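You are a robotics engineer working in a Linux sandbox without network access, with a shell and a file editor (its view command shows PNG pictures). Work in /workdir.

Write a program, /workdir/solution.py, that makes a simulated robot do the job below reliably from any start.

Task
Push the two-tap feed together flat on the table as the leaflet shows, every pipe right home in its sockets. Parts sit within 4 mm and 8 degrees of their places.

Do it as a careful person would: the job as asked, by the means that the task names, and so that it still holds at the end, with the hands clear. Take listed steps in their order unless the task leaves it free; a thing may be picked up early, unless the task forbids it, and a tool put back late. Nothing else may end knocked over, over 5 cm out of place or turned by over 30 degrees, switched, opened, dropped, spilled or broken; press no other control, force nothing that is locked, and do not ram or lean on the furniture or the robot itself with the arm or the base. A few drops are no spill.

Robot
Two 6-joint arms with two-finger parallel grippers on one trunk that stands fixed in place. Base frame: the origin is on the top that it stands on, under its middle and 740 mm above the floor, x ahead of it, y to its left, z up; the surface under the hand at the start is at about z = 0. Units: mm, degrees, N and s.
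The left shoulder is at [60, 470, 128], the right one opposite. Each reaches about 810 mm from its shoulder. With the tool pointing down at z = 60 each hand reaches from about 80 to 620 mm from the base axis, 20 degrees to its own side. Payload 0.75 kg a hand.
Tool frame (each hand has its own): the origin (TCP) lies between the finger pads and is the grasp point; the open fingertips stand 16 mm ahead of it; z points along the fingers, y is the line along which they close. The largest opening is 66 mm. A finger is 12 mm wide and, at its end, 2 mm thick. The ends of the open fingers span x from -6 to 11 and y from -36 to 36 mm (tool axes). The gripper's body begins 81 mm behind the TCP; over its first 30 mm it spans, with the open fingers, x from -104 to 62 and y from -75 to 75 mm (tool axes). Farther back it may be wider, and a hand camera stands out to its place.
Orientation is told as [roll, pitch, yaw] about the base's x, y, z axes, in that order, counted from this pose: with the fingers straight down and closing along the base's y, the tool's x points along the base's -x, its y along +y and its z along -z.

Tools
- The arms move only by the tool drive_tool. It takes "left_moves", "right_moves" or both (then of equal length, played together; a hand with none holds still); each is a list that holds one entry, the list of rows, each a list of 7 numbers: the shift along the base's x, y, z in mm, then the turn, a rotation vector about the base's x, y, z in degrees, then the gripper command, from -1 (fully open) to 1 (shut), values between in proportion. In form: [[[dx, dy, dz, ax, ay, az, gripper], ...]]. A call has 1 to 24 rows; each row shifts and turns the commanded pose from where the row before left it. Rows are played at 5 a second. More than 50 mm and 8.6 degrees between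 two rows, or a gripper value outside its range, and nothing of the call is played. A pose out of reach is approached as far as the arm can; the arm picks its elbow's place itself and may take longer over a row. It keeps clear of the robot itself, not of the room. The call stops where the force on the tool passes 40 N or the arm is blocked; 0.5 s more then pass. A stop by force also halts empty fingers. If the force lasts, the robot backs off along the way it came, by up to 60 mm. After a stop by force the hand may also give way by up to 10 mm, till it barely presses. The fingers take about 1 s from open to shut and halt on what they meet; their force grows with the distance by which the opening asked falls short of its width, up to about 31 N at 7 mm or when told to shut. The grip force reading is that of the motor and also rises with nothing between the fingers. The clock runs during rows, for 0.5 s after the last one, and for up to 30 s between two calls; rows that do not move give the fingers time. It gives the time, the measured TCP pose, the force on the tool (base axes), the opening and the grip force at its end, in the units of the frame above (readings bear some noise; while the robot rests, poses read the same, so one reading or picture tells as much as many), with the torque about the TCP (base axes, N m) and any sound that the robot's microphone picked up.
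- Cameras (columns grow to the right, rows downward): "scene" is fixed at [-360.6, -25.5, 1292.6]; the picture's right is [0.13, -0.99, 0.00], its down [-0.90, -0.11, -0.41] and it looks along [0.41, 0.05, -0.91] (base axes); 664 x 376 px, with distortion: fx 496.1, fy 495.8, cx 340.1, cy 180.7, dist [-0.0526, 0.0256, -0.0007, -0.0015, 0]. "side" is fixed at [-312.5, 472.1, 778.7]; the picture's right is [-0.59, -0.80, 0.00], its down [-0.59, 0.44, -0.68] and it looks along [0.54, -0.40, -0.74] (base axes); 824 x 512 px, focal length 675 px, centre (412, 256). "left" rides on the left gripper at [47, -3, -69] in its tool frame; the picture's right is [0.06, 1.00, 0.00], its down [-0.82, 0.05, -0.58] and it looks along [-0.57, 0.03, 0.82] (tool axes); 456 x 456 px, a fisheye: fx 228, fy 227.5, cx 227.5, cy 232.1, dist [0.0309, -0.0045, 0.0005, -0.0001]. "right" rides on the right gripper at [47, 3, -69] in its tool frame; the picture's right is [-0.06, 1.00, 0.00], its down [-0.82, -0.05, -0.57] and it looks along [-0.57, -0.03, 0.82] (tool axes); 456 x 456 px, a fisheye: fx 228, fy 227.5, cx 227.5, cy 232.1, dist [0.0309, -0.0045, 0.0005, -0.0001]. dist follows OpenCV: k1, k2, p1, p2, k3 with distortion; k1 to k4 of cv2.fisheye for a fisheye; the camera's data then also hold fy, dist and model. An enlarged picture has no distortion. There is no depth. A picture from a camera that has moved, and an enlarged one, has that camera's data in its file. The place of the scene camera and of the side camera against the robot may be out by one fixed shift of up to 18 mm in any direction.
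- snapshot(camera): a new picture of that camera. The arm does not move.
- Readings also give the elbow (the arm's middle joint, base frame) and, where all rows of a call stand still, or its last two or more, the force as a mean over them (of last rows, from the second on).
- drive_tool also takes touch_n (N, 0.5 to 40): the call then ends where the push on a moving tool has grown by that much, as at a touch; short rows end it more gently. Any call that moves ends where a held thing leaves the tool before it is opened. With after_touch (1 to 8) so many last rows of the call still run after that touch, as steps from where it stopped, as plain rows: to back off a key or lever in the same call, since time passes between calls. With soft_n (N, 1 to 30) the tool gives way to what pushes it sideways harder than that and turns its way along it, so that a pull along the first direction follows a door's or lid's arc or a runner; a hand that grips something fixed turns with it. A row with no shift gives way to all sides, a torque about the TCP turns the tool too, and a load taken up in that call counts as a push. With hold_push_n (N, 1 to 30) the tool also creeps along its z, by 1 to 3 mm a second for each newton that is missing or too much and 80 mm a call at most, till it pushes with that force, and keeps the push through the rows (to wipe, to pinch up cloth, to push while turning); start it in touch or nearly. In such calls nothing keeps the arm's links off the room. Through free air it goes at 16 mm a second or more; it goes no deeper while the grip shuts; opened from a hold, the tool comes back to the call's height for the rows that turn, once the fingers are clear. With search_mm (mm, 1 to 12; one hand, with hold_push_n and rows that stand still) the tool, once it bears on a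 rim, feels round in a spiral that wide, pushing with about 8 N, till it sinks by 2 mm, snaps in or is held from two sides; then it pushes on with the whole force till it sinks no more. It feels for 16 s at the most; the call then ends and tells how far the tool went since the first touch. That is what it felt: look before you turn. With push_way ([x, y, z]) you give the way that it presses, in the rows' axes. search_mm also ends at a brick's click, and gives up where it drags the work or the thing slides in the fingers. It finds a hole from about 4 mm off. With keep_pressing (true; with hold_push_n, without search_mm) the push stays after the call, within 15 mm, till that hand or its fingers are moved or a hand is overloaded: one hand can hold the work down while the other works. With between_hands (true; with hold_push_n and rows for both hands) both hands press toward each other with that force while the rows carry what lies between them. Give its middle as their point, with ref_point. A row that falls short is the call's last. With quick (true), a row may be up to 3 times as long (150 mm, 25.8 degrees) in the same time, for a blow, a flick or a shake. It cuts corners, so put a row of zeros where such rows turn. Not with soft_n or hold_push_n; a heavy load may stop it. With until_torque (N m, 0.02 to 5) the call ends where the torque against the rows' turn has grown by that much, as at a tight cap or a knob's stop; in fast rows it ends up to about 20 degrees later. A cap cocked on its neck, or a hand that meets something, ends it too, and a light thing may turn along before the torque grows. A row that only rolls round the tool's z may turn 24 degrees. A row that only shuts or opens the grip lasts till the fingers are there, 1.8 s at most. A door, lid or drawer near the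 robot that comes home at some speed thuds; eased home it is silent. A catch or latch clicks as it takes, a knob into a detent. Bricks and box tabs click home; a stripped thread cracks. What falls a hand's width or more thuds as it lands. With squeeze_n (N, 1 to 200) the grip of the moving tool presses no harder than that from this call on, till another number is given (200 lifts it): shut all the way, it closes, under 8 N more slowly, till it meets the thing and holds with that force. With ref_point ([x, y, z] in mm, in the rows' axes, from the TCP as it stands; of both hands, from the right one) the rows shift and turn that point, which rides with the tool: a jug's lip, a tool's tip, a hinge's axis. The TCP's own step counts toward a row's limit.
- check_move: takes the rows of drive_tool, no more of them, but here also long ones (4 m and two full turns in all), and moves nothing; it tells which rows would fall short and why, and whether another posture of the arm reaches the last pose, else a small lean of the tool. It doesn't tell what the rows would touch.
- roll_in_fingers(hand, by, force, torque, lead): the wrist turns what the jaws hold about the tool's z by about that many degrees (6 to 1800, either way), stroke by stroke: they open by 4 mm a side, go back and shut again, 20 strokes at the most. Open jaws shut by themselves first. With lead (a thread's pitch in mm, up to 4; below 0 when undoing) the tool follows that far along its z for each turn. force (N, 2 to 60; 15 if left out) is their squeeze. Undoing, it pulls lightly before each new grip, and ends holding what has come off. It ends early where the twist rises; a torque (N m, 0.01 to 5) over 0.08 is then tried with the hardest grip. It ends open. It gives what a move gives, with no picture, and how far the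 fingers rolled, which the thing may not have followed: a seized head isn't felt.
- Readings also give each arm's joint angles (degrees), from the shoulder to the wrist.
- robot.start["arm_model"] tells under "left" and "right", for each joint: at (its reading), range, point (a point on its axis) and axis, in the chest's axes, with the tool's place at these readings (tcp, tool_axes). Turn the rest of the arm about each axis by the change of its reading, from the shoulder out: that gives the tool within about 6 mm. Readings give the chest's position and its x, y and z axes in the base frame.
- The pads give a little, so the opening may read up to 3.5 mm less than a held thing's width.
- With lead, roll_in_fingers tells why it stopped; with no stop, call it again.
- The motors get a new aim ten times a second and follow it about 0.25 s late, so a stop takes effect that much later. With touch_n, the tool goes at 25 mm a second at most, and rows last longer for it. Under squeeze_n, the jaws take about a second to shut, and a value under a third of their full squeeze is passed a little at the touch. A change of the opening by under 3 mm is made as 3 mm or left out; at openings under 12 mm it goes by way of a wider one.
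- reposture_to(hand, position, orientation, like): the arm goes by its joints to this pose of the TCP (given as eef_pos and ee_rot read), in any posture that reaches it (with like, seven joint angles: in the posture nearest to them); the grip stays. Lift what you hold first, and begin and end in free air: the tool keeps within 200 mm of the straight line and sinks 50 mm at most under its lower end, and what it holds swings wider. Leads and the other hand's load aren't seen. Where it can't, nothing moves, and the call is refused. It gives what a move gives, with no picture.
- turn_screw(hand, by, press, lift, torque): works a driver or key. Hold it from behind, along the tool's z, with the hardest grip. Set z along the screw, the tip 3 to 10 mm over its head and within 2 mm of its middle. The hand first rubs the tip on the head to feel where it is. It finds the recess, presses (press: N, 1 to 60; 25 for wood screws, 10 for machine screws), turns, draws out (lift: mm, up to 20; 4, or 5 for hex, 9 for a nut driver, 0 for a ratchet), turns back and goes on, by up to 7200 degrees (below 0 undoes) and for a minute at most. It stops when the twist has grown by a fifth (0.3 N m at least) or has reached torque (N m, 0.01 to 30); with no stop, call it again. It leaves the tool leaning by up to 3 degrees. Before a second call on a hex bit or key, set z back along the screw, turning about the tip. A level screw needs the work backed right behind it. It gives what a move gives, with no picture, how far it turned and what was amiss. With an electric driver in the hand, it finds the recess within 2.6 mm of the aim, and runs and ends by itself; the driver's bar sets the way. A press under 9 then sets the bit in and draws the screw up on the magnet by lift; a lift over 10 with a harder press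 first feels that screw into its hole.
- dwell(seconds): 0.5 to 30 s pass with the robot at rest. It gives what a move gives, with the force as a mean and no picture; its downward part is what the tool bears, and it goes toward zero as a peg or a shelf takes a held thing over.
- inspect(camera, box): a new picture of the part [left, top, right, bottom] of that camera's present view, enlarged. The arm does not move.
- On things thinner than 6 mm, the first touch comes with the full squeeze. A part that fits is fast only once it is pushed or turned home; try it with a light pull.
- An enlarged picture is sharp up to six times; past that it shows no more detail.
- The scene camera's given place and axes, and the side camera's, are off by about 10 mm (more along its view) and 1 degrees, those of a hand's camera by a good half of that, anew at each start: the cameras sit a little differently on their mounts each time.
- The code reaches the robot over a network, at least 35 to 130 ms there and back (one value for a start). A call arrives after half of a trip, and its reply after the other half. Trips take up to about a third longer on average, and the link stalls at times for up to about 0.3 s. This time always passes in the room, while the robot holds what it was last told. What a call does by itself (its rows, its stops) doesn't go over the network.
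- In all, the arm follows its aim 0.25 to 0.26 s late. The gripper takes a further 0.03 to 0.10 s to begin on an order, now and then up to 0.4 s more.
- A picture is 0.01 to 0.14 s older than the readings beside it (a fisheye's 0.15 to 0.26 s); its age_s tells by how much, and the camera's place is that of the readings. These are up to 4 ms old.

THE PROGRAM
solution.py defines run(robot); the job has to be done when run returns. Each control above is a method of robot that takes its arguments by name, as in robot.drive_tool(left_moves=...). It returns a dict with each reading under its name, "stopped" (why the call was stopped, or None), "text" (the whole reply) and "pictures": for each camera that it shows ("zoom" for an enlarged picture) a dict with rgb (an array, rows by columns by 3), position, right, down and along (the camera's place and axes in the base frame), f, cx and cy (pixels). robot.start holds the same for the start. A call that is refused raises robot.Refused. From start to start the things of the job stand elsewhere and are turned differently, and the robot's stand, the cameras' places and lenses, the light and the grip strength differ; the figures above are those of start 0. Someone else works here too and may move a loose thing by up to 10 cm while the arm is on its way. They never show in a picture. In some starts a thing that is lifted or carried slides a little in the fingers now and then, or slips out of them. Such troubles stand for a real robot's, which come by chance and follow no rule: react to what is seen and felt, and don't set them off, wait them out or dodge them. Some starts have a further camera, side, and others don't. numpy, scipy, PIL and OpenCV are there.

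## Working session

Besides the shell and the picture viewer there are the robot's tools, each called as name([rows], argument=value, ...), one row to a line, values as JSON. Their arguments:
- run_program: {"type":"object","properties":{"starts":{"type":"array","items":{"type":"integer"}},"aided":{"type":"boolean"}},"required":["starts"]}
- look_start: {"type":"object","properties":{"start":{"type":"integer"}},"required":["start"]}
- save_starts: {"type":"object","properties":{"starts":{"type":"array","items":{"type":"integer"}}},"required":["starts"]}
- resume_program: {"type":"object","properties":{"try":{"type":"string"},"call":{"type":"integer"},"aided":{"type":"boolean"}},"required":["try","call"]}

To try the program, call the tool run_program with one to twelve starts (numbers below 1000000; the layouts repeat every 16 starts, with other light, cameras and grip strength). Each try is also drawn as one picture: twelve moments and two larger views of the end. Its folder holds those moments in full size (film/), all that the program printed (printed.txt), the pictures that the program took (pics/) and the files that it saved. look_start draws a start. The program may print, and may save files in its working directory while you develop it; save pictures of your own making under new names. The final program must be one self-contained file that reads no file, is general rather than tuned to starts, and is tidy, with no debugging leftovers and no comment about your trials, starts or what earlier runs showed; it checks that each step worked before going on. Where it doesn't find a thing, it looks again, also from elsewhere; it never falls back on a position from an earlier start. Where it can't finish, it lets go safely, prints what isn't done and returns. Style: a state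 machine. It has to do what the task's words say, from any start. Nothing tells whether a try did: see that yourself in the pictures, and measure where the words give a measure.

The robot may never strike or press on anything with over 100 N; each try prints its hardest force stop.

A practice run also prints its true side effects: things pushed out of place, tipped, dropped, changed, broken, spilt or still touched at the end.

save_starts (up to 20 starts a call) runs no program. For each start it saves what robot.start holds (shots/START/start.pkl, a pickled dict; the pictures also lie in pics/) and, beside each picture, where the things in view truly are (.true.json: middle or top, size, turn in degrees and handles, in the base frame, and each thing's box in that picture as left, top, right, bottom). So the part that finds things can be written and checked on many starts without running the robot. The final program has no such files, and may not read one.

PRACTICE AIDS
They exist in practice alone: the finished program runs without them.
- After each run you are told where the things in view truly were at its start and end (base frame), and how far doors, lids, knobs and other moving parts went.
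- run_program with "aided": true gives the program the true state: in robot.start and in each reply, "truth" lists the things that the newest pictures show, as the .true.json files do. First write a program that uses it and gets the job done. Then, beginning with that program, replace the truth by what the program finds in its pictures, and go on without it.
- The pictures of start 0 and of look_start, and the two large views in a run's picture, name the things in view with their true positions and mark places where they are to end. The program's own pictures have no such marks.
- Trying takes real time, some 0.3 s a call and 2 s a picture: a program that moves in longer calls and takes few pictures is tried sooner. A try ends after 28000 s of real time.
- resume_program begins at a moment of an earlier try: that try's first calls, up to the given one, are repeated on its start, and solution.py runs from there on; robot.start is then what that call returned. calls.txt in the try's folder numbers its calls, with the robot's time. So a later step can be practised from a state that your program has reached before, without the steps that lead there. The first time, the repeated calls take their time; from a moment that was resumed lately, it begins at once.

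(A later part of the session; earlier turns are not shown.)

```bash
cd /workdir; ls; wc -l parts/*
```

```text
parts
pics
runs
shots
solution.py
src
start0
tmp
   82 parts/10_geometry.py
   54 parts/20_kinematics.py
  104 parts/30_shapes.py
  306 parts/40_pictures.py
   77 parts/50_arm.py
  291 parts/60_map.py
  238 parts/70_planning.py
  143 parts/80_rig.py
  385 parts/90_job.py
 1680 total
```

```bash
cd /workdir; cat parts/90_job.py
```

```text
# ---------------------------------------------------------------- the job, as a state machine

VIEWS = np.array([(230, 200, 215, 180, 20), (200, 260, 190, 100, 25), (230, 200, 190, 0, 25),
                  (230, 130, 180, -50, 25), (200, 130, 170, -130, 25), (170, 230, 170, -150, 25)], float)
WIGGLE = [0.8 * toward(angle)[:2] for angle in range(0, 360, 90)]
MOST_OFFSET, MOST_SHORTFALL, MOST_SLIDE = 3.5, 3.0, 8.0
MOST_STATES, MOST_SETBACKS, MOST_ENTRIES, MOST_NUDGES = 400, 30, 3, 14


class Job:
    """Each state is a method that returns the next state. After a Setback the next state is `recover`."""

    def __init__(self, robot):
        self.rig = Rig(robot)
        self.map, self.planner, self.arms = self.rig.map, self.rig.planner, self.rig.arms
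        self.steps = leaflet_steps()
        self.origin = self.step = self.part = self.grip = self.steady = self.goal = self.joint = self.mouth = None
        self.setbacks = self.tries = self.nudges = 0
        self.checked = False

    def run(self, state):
        for _ in range(MOST_STATES):
            try:
                state = state()
            except Setback as setback:
                print("Setback:", setback)
                self.setbacks += 1
                state = self.recover
            if state is None or self.setbacks > MOST_SETBACKS:
                break
        self.finish()

    @property
    def waiting(self):
        return [step for step in self.steps if step.part is None]

    def decide(self):
        """Chooses what to do next from what the map shows."""
        if not all(arm.calibrated for arm in self.arms):
            return self.calibrate
        if self.map.leaflet is None:
            return self.survey
        if self.map.lost:
            return self.search
        self.locate_feed()
        if not self.waiting:
            return self.inspect
        self.step = step = self.waiting[0]
        grips = self.planner.fitting_grips(step, self.origin)
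        options = [(self.planner.first_fit(grips, part, part.T), part)
                   for part in self.map.known if part.loose and part.shape is step.shape]
        if not options:
            raise Setback(f"there is no loose part for the {step.name}")
        self.grip, self.part = min(options, key=lambda option: (option[0] is None, -step.side * option[1].T[1, 3]))
        self.goal = self.origin
        if self.in_the_way(20):
            return self.clear
        if self.grip is None:
            return self.relay
        return self.fetch if step.parent else self.carry

    def locate_feed(self):
        """The feed's frame is chosen freely at first; from the first joint on it is the tee's own."""
        tee = self.map.parts[0]
        if self.origin is None:
            self.origin = self.planner.choose_origin(self.steps)
        if self.map.joints:
            self.origin = flat(*tee.T[:2, 3], FITTING_RADIUS, heading(tee.T[:3, 0]))
        else:
            miss = difference(tee.T, self.origin)
            self.steps[0].part = tee if length(miss[:2]) < 7 and abs(miss[5]) < 4 else None

    def in_the_way(self, margin):
        zone, used = self.planner.zone(self.step, self.origin), (self.part, self.steps[0].part)
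        return [part for part in self.map.known
                if part.loose and part not in used and gaps(part.balls, zone).min() < margin]

    def kept_free(self, steps):
        return np.vstack([NO_BALLS] + [self.planner.zone(step, self.origin) for step in steps])

    # ------------------------------------------------------------ finding things

    def view(self, arm, view):
        x, y, z, facing, lean = view + self.planner.random.normal(0, 6, 5) * bool(self.setbacks)
        self.rig.travel(arm, arm.joints_to(frame((x, y * arm.side, z), tool_axes(facing * arm.side, lean))))

    def calibrate(self):
        """Finds where each camera sits on its hand."""
        shots = {arm: [] for arm in self.arms}
        for view in VIEWS:
            for arm in sorted(self.arms, key=lambda arm: -arm.side * arm.tool[1, 3]):
                self.view(arm, view)
                shots[arm].append(self.rig.shoot(arm))
        for arm in self.arms:
            mount = find_mount(arm, shots[arm])
            if mount is None:
                raise Setback(f"the {arm.name} fingertips were not found in the pictures")
            arm.mount, arm.calibrated = mount, True
        return self.decide

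    def survey(self):
        """Finds the leaflet and the parts."""
        pictures = []
        for view in VIEWS[::-1]:
            for arm in self.arms:
                self.view(arm, view)
                pictures += self.rig.look(arm)
        self.map.leaflet = Leaflet.find(pictures)
        if self.map.leaflet is None:
            raise Setback("the leaflet was not found")
        return self.decide

    def search(self):
        """Looks for a missing part round where it was last seen, and then farther and farther away."""
        part = self.map.lost[0]
        centre, spread = ((150, 0, 0), 150) if part.last_place is None else (part.last_place, 0)
        for attempt in range(14):
            point = centre + (spread + 20 * attempt) * self.planner.random.normal(size=3)
            self.rig.look_at(self.arms[int(point[1] < 0)], np.clip(point, -420, 420), 130)
            if part.local is not None:
                return self.decide
        raise Setback(f"a {part.shape.name} was not found")

    # ------------------------------------------------------------ moving loose parts

    def clear(self):
        """Plans to move a part out of the way, if it can be to where it is easy to take later."""
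        for part in self.in_the_way(20):
            uses = [step for step in self.waiting if step.shape is part.shape and step.side * part.T[1, 3] >= 0]
            wishes = [(self.waiting, self.planner.fitting_grips(step, self.origin)) for step in uses[:1]]
            for steps, next_grips in wishes + [(self.waiting, None), ([self.step], None)]:
                plan = self.planner.transfer(part, self.kept_free(steps), part.T[:3, 3], next_grips)
                if plan:
                    self.part, (self.grip, self.goal) = part, plan
                    return self.carry
        raise Setback(f"there is no room for the {self.step.name}")

    def relay(self):
        """Plans to move the next part to where it can be taken with the grip that fits it."""
        step = self.step
        near = (self.origin @ step.backed_off(60) if step.parent else self.origin)[:3, 3]
        plan = (self.planner.transfer(self.part, NO_BALLS, near, self.planner.fitting_grips(step, self.origin))
                or self.planner.transfer(self.part, placed(self.part.T, step.shape.balls), near))
        if not plan:
            raise Setback(f"the {step.name} cannot be taken where it lies")
        self.grip, self.goal = plan
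        return self.carry

    def carry(self):
        """Moves a loose part to another place."""
        self.rig.rest(self.planner.other(self.grip.arm))
        self.rig.take(self.grip, self.part)
        self.rig.rise(self.grip.arm)
        self.rig.put(self.grip, self.goal)
        return self.decide

    # ------------------------------------------------------------ making a joint

    def aim(self, depth, aside=(0, 0)):
        """The pushing hand's pose with the part in line with the joint and `depth` mm into it."""
        port = self.step.steady.part.T @ self.mouth
        axis = -port[:3, 0]
        across = unit(np.cross(EZ, axis))
        own = frame(port[:3, 3], np.column_stack([axis, across, np.cross(axis, across)])) @ frame((depth, *aside))
        return own @ inverse(self.part.local @ self.part.shape.ports[self.joint.port])

    def look_at_joint(self):
        """Measures the joint with both cameras, and notes where its mouth is against the steadied fitting."""
        for search in (SEARCH, WIDE_SEARCH):
            self.rig.look(self.grip.arm, self.steady.arm, search=search)
            if all(part.seen > 4 and part.agreement > 0.2 for part in (self.part, self.joint.parent)):
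                self.mouth = inverse(self.step.steady.part.T) @ self.joint.frames()[1]
                return self.joint.state()
        raise Setback(f"the joint of the {self.step.name} is not clearly seen")

    def fetch(self):
        """Picks up the next part with the grip that will push it on, and brings it above its joint."""
        arm, step, part = self.grip.arm, self.step, self.part
        _, pushing, self.steady = self.planner.hands_for(step, self.origin)
        self.rig.rest(self.steady.arm)
        self.rig.take(self.grip, part)
        if self.grip.port != step.port:
            part.local = part.local @ flat(0, 0, 0, 180)
        self.rig.rise(arm)
        self.joint, self.tries = Joint(part, step.port, step.parent.part, step.parent_port), 0
        self.rig.carry_to(arm, above(self.origin @ step.backed_off(step.depth + LEAD_IN) @ inverse(part.local)))
        slide = difference(inverse(part.local), pushing.T)
        if max(length(slide[:3]), length(slide[3:])) > MOST_SLIDE:
            raise Setback(f"the {step.name} has slid in the fingers")
        return self.hold

    def hold(self):
        """Steadies the feed with the other hand, and lowers the part before its joint."""
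        part = self.step.steady.part
        if part.local is None or length(difference(part.T, self.origin @ self.step.steady.place)) > 20:
            raise Setback(f"the {part.shape.name} is not where it was")
        self.rig.take(self.steady, part)
        self.raise_mouth()
        if self.in_the_way(2):
            raise Setback(f"something lies in the way of the {self.step.name}")
        self.rig.reach(self.grip.arm, self.aim(-LEAD_IN), 3.0, 2)
        return self.line_up

    def raise_mouth(self):
        """Lifts and tips the steadied fitting till a pipe's end is high enough for a fitting to go over it."""
        arm, height = self.steady.arm, 15 if self.part.shape.is_pipe else 21
        for _ in range(3):
            self.look_at_joint()
            port = self.joint.frames()[1]
            missing = min(height - port[2, 3], 7)
            if missing < 1.2:
                break
            tip = np.degrees(0.6 * missing / max((port - arm.tool)[:3, 3] @ port[:3, 0], 60))
            self.rig.reach(arm, stepped(arm.tool, np.r_[0.4 * missing * EZ, tip * np.cross(port[:3, 0], EZ)]), 1.2, 2)

    def line_up(self):
        """Brings the part in line with the joint, just short of it."""
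        _, offset, turn = self.look_at_joint()
        for _ in range(4):
            if length(offset) > 15:
                break
            self.rig.reach(self.grip.arm, self.aim(-4), 1.4, 2, 5)
            _, offset, turn = self.look_at_joint()
            if length(offset) < 2.5 and length(turn) < 2:
                break
        if length(offset) > 5:
            raise Setback(f"the {self.step.name} does not come in line")
        return self.enter

    def enter(self):
        """Wiggles the part in by a few millimetres. Heights are hard to see from above, so several are tried."""
        arm = self.grip.arm
        for height in (0, 0, -2, 2, -3.5):
            aside = np.array([0, height])
            self.rig.reach(arm, self.aim(-1.5, aside), 1.2, 2, 2)
            wiggles = [self.aim(3.5, aside + wiggle) for wiggle in [0, *WIGGLE]]
            self.rig.press({arm: wiggles + [self.aim(6.5, aside)]}, 2)
            if self.look_at_joint()[0] > 3.2:
                return self.slide_on
        self.tries += 1
        if self.tries == MOST_ENTRIES:
            raise Setback(f"the {self.step.name} does not go on")
        self.rig.reach(arm, self.aim(-8), 2.0, 2, 5)
        self.raise_mouth()
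        return self.line_up

    def slide_on(self):
        """Slides the part on in strokes. Where it binds, it is wiggled and the other hand leans against it."""
        arm, other = self.grip.arm, self.steady.arm
        anchor, axis, lean = other.tool, self.joint.frames()[0][:3, 0], 0.0
        for _ in range(8):
            if self.step.shortfall(self.part) < 8:
                break
            lean = np.clip(lean + 1.5 * (other.tool - anchor)[:3, 3] @ axis, 0, 30)
            depth = self.joint.state()[0] + min(self.step.shortfall(self.part) - 5, 9) + lean / 2
            wiggles = [self.aim(depth, 2 * wiggle) for wiggle in WIGGLE if lean > 3]
            self.rig.press({arm: wiggles + [self.aim(depth)], other: [shifted(anchor, -lean * axis)]}, 4)
        return self.push

    def push(self):
        """Pushes the part home, and harder each time that the pictures show it short."""
        arm, step = self.grip.arm, self.step
        for beyond in (3.5, 4.5, 6):
            self.rig.press({arm: [self.aim(self.joint.state()[0] + step.shortfall(self.part) + beyond)]}, 3)
            self.rig.relax(arm, self.steady.arm)
            self.look_at_joint()
            if step.shortfall(self.part) < 1.0:
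                break
        if step.shortfall(self.part) > 4:
            raise Setback(f"the {step.name} does not go home")
        step.part, self.part.fitted, self.joint.parent.fitted = self.part, True, True
        self.map.joints.append(self.joint)
        return self.release

    def release(self):
        self.rig.let_go(self.steady.arm, self.grip.arm)
        self.rig.look(*self.arms)
        return self.decide

    # ------------------------------------------------------------ checking the finished feed

    @property
    def ends(self):
        """The steps whose parts can be seen whole: the fittings and the branch pipe."""
        return [step for step in self.steps if step.part and (not step.shape.is_pipe or step.side == 0)]

    def faults(self, margin=0.0):
        """The parts that are not home, or not in their places against the tee."""
        return [step for step in self.ends[1:] if step.shortfall(step.part) > MOST_SHORTFALL - margin
                or length((step.part.T - self.origin @ step.place)[:2, 3]) > MOST_OFFSET - margin]

    def correction(self, step):
        """The shift and turn that bring a part to its place in the frame that suits the whole feed best."""
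        places, spots = np.array([(end.place[:3, 3], end.part.T[:3, 3]) for end in self.ends]).transpose(1, 0, 2)
        a, b = places - places.mean(0), spots - spots.mean(0)
        R = rot(heading((np.sum(a * b), np.cross(a, b)[:, 2].sum())) * EZ)
        best = frame(spots.mean(0) - R @ places.mean(0), R)
        if step.parent and step.shortfall(step.part) > 1.2:
            axis = (best @ step.place @ step.shape.ports[step.port])[:3, 0]
            best = shifted(best, axis * (step.shortfall(step.part) - (best @ step.place - step.part.T)[:3, 3] @ axis))
        return difference(best @ step.place, step.part.T) * [1, 1, 0, 0, 0, 1]

    def misfit(self, step):
        """How far a part is from its place, its turn counted by what it does to the parts beyond."""
        miss = self.correction(step)
        return length(miss[:2]) + {TEE: 130, ELBOW: 25}.get(step.shape, 0) * np.radians(abs(miss[5]))

    def inspect(self):
        """Measures the whole feed, and chooses a part to nudge if anything is amiss."""
        for arm in self.arms:
            for x, y in ((115, -45), (30, 15)):
                self.rig.look_at(arm, apply(self.origin, (-x * arm.side, y, 0)), 90)
        self.locate_feed()
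        self.checked = True
        if not self.faults(1.3 * (1 - self.nudges / MOST_NUDGES)) or self.nudges == MOST_NUDGES:
            return None
        self.step = max(self.ends, key=self.misfit)
        return self.nudge

    def nudge(self):
        """Takes hold of a fitted part and moves it to its place."""
        self.nudges, self.checked, step = self.nudges + 1, False, self.step
        _, pushing, steady = self.planner.hands_for(step if step.parent else self.steps[-1], self.origin)
        self.part, self.grip = step.part, pushing if step.parent else steady
        arm = self.grip.arm
        self.rig.rest(self.planner.other(arm))
        self.rig.take(self.grip, self.part)
        for _ in range(3):
            self.rig.look(arm)
            if self.misfit(step) < 1.2:
                break
            self.rig.reach(arm, stepped(self.part.T, self.correction(step)) @ inverse(self.part.local), tries=1, pace=3)
        self.rig.let_go(arm)
        return self.decide

    # ------------------------------------------------------------ setbacks and the end

    def recover(self):
        """Draws a part back out of an unfinished joint, frees both hands and lifts them."""
        carrier = self.grip.arm if self.grip and self.grip.arm.held and not self.part.fitted else None
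        if carrier and self.joint and self.joint.part is self.part and self.joint.parent.local is not None:
            depth, offset, _ = self.joint.state()
            if depth > -5 and length(offset) < 10:
                back = -(depth + LEAD_IN) * self.joint.frames()[0][:3, 0]
                self.rig.reach(carrier, shifted(carrier.tool, back), 3.0, 2, 5)
        self.joint = None
        for arm in self.arms:
            if arm is not carrier and arm.grip > -1:
                self.rig.open_fingers(arm)
            if arm.tool[2, 3] < 55:
                self.rig.rise(arm)
        return self.lay_down if carrier else self.decide

    def lay_down(self):
        """Puts the part that is still in the hand on a free place."""
        plan = (self.planner.find_place(self.part, [self.grip], self.kept_free(self.waiting), self.part.T[:3, 3])
                or self.planner.find_place(self.part, [self.grip], NO_BALLS, self.part.T[:3, 3]))
        if not plan:
            raise Setback(f"there is no place for the {self.part.shape.name}")
        self.rig.rest(self.planner.other(self.grip.arm))
        self.rig.put(*plan)
        return self.decide

    def finish(self):
        """Leaves the hands empty and clear, and tells what is not done."""
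        for _ in range(3):
            try:
                if self.recover() == self.lay_down:
                    self.lay_down()
                for arm in self.arms:
                    self.rig.rest(arm)
                break
            except Setback as setback:
                print("Setback:", setback)
        undone = [f"the {step.name} is not fitted" for step in self.waiting]
        if self.checked:
            undone += [f"the {step.name} is not right in its place" for step in self.faults()]
        elif not undone:
            undone = ["the feed has not been measured"]
        print("Not done: " + "; ".join(undone) if undone else "The feed is together.")


def run(robot):
    job = Job(robot)
    job.run(job.decide)
```

```bash
cd /workdir; cat parts/10_geometry.py parts/20_kinematics.py parts/30_shapes.py parts/50_arm.py
```

```text
import copy
import itertools

import cv2
import numpy as np
from scipy.ndimage import gaussian_filter1d

# ---------------------------------------------------------------- geometry (mm, degrees)

EX, EY, EZ = np.eye(3)
NO_BALLS = np.zeros((0, 4))


def rot(vector):
    return cv2.Rodrigues(np.radians(np.asarray(vector, float)))[0]


def rotvec(R):
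    return np.degrees(cv2.Rodrigues(np.ascontiguousarray(R))[0].ravel())


def frame(position=(0, 0, 0), R=np.eye(3)):
    T = np.eye(4)
    T[:3, :3], T[:3, 3] = R, position
    return T


def flat(x, y, z, yaw):
    return frame((x, y, z), rot(yaw * EZ))


def inverse(T):
    return frame(-T[:3, :3].T @ T[:3, 3], T[:3, :3].T)


def apply(T, points):
    return np.asarray(points, float) @ T[:3, :3].T + T[:3, 3]


def shifted(T, by):
    return frame(T[:3, 3] + by, T[:3, :3])


def stepped(T, step):
    """T after a shift and a turn about its own origin, both along the base's axes."""
    return frame(T[:3, 3] + step[:3], rot(step[3:]) @ T[:3, :3])


def difference(A, B):
    """The step that takes frame B to frame A."""
    return np.r_[A[:3, 3] - B[:3, 3], rotvec(A[:3, :3] @ B[:3, :3].T)]


def length(v):
    return np.sqrt(np.sum(np.square(v), axis=-1))


def unit(v):
    return v / np.maximum(length(v), 1e-9)[..., None]


def heading(v):
    return float(np.degrees(np.arctan2(v[1], v[0])))


def toward(angle):
    return rot(angle * EZ)[:, 0]


def wrap(angle, period=360):
    return (angle + period / 2) % period - period / 2


def gaps(balls, others):
    """Surface distances between two sets of balls, each row x, y, z, radius."""
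    return length(balls[:, None, :3] - others[:, :3]) - balls[:, 3:] - others[:, 3]


def placed(T, balls):
    return np.c_[apply(T, balls[:, :3]), balls[:, 3]]


# ---------------------------------------------------------------- kinematics and the robot's bulk

UPPER_ARM, FOREARM, HAND = np.array([59.55, 0, 300]), 300.0, 200.0
FLANGE_TO_TOOL = np.array([[0, 0, 1.0], [0, 1, 0], [-1, 0, 0]])
JOINT_RANGE = np.array([[-170, 170], [-95, 56], [12, 165], [-120, 120], [9, 120], [-169, 169]])
FULL_OPENING, PAD_X = 66.0, 3.5
FINGER_BALLS = np.array([[PAD_X, *ball] for ball in
                         [(1, 11, 5), (2, 3, 7), (3, -8, 10), (5, -22, 14), (8, -40, 19), (14, -60, 24)]])
PALM_BALLS = np.array([[x, y, -93, 17] for x in (-9, 9) for y in (-62, -40, -14, 14, 40, 62)]
                      + [[53, 0, -76, 13], [36, 0, -92, 13], [-45, 0, -115, 20], [-82, 0, -104, 30],
                         [0, 0, -130, 34], [0, 0, -165, 34], [0, 0, -200, 40]], float)


def shoulder(side):
    return np.array([60, 470 * side, 128.0])


def tool_axes(facing, lean):
    """The camera's side of the hand looks toward `facing`; the fingers point that way by `lean`."""
    return rot(facing * EZ) @ rot(-lean * EY) @ np.diag([1.0, -1, -1])


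def forward(side, q):
    """The tool's frame and the elbow at the joint angles q."""
    waist = rot(-side * q[0] * EZ)
    elbow = shoulder(side) + waist @ rot(q[1] * EY) @ UPPER_ARM
    forearm = waist @ rot((q[1] + q[2] - 90) * EY)
    flange = forearm @ rot(-side * q[3] * EX) @ rot(q[4] * EY) @ rot(-side * q[5] * EX)
    return frame(elbow + FOREARM * forearm[:, 0] + HAND * flange[:, 0], flange @ FLANGE_TO_TOOL), elbow


def joints_for(side, T):
    """Joint angles that put the tool at T, or as near to it as the arm stretches."""
    wrist = T[:3, 3] - HAND * T[:3, 2] - shoulder(side)
    out, span, upper = length(wrist[:2]), length(wrist), length(UPPER_ARM)
    cosine = np.clip((upper ** 2 + span ** 2 - FOREARM ** 2) / (2 * upper * span), -1, 1)
    rise = np.arctan2(wrist[2], out) + np.arccos(cosine)
    second = 90 - np.degrees(rise + np.arctan2(UPPER_ARM[0], UPPER_ARM[2]))
    pitch = -heading((out - upper * np.cos(rise), wrist[2] - upper * np.sin(rise)))
    M = (rot(heading(wrist) * EZ) @ rot(pitch * EY)).T @ T[:3, :3] @ FLANGE_TO_TOOL.T
    return np.array([-side * heading(wrist), second, pitch - second + 90,
                     -side * heading((-M[2, 0], M[1, 0])),
                     np.degrees(np.arccos(np.clip(M[0, 0], -1, 1))),
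                     -side * heading((M[0, 2], M[0, 1]))])


def arm_balls(T, elbow, opening):
    """Balls that cover fingers, hand and forearm, in that order."""
    finger = FINGER_BALLS + [0, opening / 2, 0, 0]
    hand = placed(T, np.vstack([finger, finger * [1, -1, 1, 1], PALM_BALLS]))
    forearm = np.linspace(hand[-1, :3], elbow, 7)[1:]
    return np.vstack([hand, np.c_[forearm, np.full(6, 45.0)]])


# ---------------------------------------------------------------- the parts and the leaflet's plan

PIPE_RADIUS, FITTING_RADIUS, BORE_RADIUS = 13.0, 16.0, 13.3
TABLE, GREY, BRASS, PAPER, HIDDEN = range(5)


class Shape:
    """A kind of part, made of level tubes. A port is the frame of an open end, x pointing out."""

    def __init__(self, name, radius):
        self.name, self.radius, self.is_pipe = name, radius, radius == PIPE_RADIUS
        self.ports, self.depths, self.tubes = [], [], np.zeros((0, 8))
        self.sides, self.rims = np.zeros((0, 8)), np.zeros((0, 14))
        self.balls = NO_BALLS

    def tube(self, start, end, colour=GREY, thinner=0.0, overlap=0.0):
        span, radius = length(end - start), self.radius - thinner
        axis, count = (end - start) / span, max(1, round(span / 2.5))
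        along = np.linspace(start, end, 2 * count + 1)[1::2]
        self.tubes = np.vstack([self.tubes, [*(start - overlap * axis), *(end + overlap * axis), radius, colour]])
        self.sides = np.vstack([self.sides, np.c_[along, np.tile([*axis, radius, colour], (count, 1))]])
        inside = np.linspace(start, end, 2 + int(span / 10))
        self.balls = np.vstack([self.balls, np.c_[inside, np.full(len(inside), radius)]])
        return self

    def rim(self, port, back, radius, slopes, colour=GREY, crease=False):
        """A round edge between two faces whose normals lean outward by `slopes`."""
        turn = np.radians(np.arange(5, 360, 10))[:, None]
        axis, out = port[:3, 0], np.cos(turn) * port[:3, 1] + np.sin(turn) * EZ
        normals = [np.cos(slope) * out + np.sin(slope) * axis for slope in np.radians(slopes)]
        rows = np.c_[port[:3, 3] - back * axis + radius * out, np.cross(axis, out), np.hstack(normals),
                     np.tile([colour, crease], (len(out), 1))]
        self.rims = np.vstack([self.rims, rows])
        return self

    def end(self, port, chamfer, colour=GREY, thinner=0.0):
        self.rim(port, chamfer, self.radius - thinner, (0, 45), colour)
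        return self.rim(port, 0, self.radius - thinner - chamfer, (45, 90), colour)

    def opening(self, distance, angle, depth=0.0):
        port = flat(*distance * toward(angle), angle)
        self.ports.append(port)
        self.depths.append(depth)
        if self.is_pipe:
            return self.end(port, 1.2)
        return self.end(port, 0.6).rim(port, 0, BORE_RADIUS, (90, 90), crease=True)

    def outline(self, eye):
        """Points, tangents, outward normals, colours and crease flags of the edges seen from `eye`."""
        axis, radius = self.sides[:, 3:6], self.sides[:, 6:7]
        sight = eye - self.sides[:, :3]
        sight -= axis * np.sum(sight * axis, 1, keepdims=True)
        cosine = np.minimum(radius / np.maximum(length(sight), 1e-6)[:, None], 1)
        across = np.sqrt(1 - cosine ** 2) * np.cross(axis, unit(sight))
        normals = np.vstack([cosine * unit(sight) + across, cosine * unit(sight) - across])
        sides = np.vstack([self.sides, self.sides])
        sight = unit(eye - self.rims[:, :3])
        first, second = np.sum(sight * self.rims[:, 6:9], 1), np.sum(sight * self.rims[:, 9:12], 1)
        rims = self.rims[np.where(self.rims[:, 13] > 0, first > 0.2, first * second < 0)]
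        outward = unit(np.cross(rims[:, 3:6], eye - rims[:, :3]))
        outward *= np.sign(np.sum(outward * (rims[:, 6:9] + rims[:, 9:12]), 1, keepdims=True))
        return (np.vstack([sides[:, :3] + sides[:, 6:7] * normals, rims[:, :3]]),
                np.vstack([sides[:, 3:6], rims[:, 3:6]]), np.vstack([normals, outward]),
                np.r_[sides[:, 7], rims[:, 12]], np.r_[np.zeros(len(sides)), rims[:, 13]] > 0)

    def hits(self, T, eye, rays, swell=0.0):
        """How far each ray from `eye` runs before it meets each tube of this shape placed at T."""
        start, end = self.tubes[:, :3], self.tubes[:, 3:6]
        axis, offset, rays = unit(end - start), apply(inverse(T), eye) - start, rays @ T[:3, :3]
        along, slope = np.sum(offset * axis, 1), rays @ axis.T + 1e-12
        a, b = np.maximum(1 - slope ** 2, 1e-9), rays @ offset.T - slope * along
        square = b * b - a * (length(offset) ** 2 - along ** 2 - (self.tubes[:, 6] + swell) ** 2)
        root = np.sqrt(np.maximum(square, 0))
        caps = (-swell - along) / slope, (length(end - start) + swell - along) / slope
        enter = np.maximum((-b - root) / a, np.minimum(*caps))
        leave = np.minimum((-b + root) / a, np.maximum(*caps))
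        return np.where((square > 0) & (enter < leave) & (leave > 0), enter, np.inf)

    def hit(self, T, eye, rays, swell=0.0):
        return self.hits(T, eye, rays, swell).min(1)


def pipe_shape(name, span):
    body = (span / 2 - 1.2) * EX
    return Shape(name, PIPE_RADIUS).tube(-body, body).opening(span / 2, 0).opening(span / 2, 180)


def elbow_shape(bend=16.5):
    shape = Shape("elbow", FITTING_RADIUS).tube(bend * EX, 46.4 * EX).tube(bend * EY, 46.4 * EY)
    arc = [bend * (EX + EY + toward(angle)) for angle in np.linspace(180, 270, 9)]
    for start, end in zip(arc, arc[1:]):
        shape.tube(start, end, overlap=1.6)
    return shape.opening(47, 0, 29).opening(47, 90, 29)


LONG_PIPE, SHORT_PIPE, ELBOW = pipe_shape("long pipe", 100), pipe_shape("short pipe", 70), elbow_shape()
TEE = (Shape("tee", FITTING_RADIUS).tube(-45.4 * EX, 45.4 * EX).tube(0 * EY, 46.4 * EY)
       .opening(46, 0, 28).opening(46, 180, 28).opening(47, 90, 27.7))
SOCKET = (Shape("socket", FITTING_RADIUS).tube(-23.4 * EX, 9 * EX).tube(9 * EX, 23 * EX, BRASS, 0.3)
          .opening(24, 180, 22.8).end(frame(24 * EX), 1.0, BRASS, 0.3)
          .rim(frame(9 * EX), 0, FITTING_RADIUS, (0, 0), crease=True))
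KIT = {TEE: 1, LONG_PIPE: 2, ELBOW: 2, SHORT_PIPE: 3, SOCKET: 2}


# ---------------------------------------------------------------- an arm

DEAD_BAND = np.array([0.15, 0.6, 0.34, 0.15, 0.12, 0.15])
BAND_GAIN = np.array([0.08, 0.2, 0.1, 0, 0, 0])


class Arm:
    """One arm. Its true pose is the read one, corrected by `errors`: six joint offsets, a shift and a tilt."""

    def __init__(self, name, index, start):
        self.name, self.side, self.slots = name, 1 - 2 * index, slice(12 * index, 12 * index + 12)
        self.errors, self.held, self.grip = np.zeros(12), None, -1.0
        self.read(start)
        self.given_mount = inverse(forward(self.side, self.joints)[0]) @ camera_frame(start["pictures"][name])
        self.mount, self.calibrated, self.last_seen = self.given_mount, False, self.tool
        self.command, self.sag, self.band = self.joints, np.zeros(6), DEAD_BAND
        self.way = self.turned = np.zeros(6)

    def read(self, reply):
        roll, pitch, yaw = reply[self.name + "_ee_rot"]
        axes = rot(yaw * EZ) @ rot(pitch * EY) @ rot(roll * EX) @ np.diag([-1.0, 1, -1])
        self.joints = joints_for(self.side, frame(reply[self.name + "_eef_pos"], axes))
        self.opening = reply[self.name + "_grip_width"]

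    def read_picture(self, shot):
        self.joints = joints_for(self.side, camera_frame(shot) @ inverse(self.given_mount))

    def tool_at(self, joints, errors=None):
        errors = self.errors if errors is None else errors
        T = forward(self.side, joints + errors[:6])[0]
        return frame(T[:3, 3] + errors[6:9], T[:3, :3] @ rot(errors[9:]))

    @property
    def tool(self):
        return self.tool_at(self.joints)

    def joints_to(self, T):
        """The readings at which the tool truly stands at T."""
        bare = frame(T[:3, 3] - self.errors[6:9], T[:3, :3] @ rot(-self.errors[9:]))
        return joints_for(self.side, bare) - self.errors[:6]

    def balls(self, joints=None, opening=None):
        joints = self.joints if joints is None else joints
        return arm_balls(self.tool_at(joints), forward(self.side, joints)[1], opening or self.opening)

    def open_to(self, opening):
        self.grip = 1 - 2 * opening / FULL_OPENING

    def still(self):
        return [0.0] * 6 + [self.grip]

    def rows_to(self, command):
        step = difference(*(forward(self.side, q)[0] for q in (command, self.command)))
        count, self.command = int(max(length(step[:3]) / 48, length(step[3:]) / 8.3)) + 1, command
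        return [(step / count).tolist() + [self.grip]] * count

    def rows(self, path, pace):
        """Rows that lead the readings along a path of joint angles, ahead of them by the joints' friction."""
        rows, here = [], self.joints
        for target in path:
            change = difference(*(forward(self.side, q)[0] for q in (target, here)))
            count = int(max(length(change[:3]) / pace, length(change[3:]) / 7, np.abs(target - here).max() / 7)) + 1
            way = np.sign(target - here) * (np.abs(target - here) > 0.05)
            self.turned = way * (way * self.way < 0) * (length(change) < 14)
            self.way = np.where(way, way, self.way)
            for here in np.linspace(here, np.where(way, target, here), count + 1)[1:]:
                rows += self.rows_to(here - self.sag + self.band * way)
            rows.append(self.still())
        return rows + [self.still()] * 2 + self.rows_to(here - self.sag)

    def learn(self):
        """Takes the sag from where a move has ended, and the friction from how a short move back has missed."""
        miss = self.joints - self.command - self.sag
        self.sag = self.sag + miss
        self.band = np.clip(self.band - BAND_GAIN * self.turned * miss.clip(-0.4, 0.4), 0.4 * DEAD_BAND, 1.5 * DEAD_BAND)
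```

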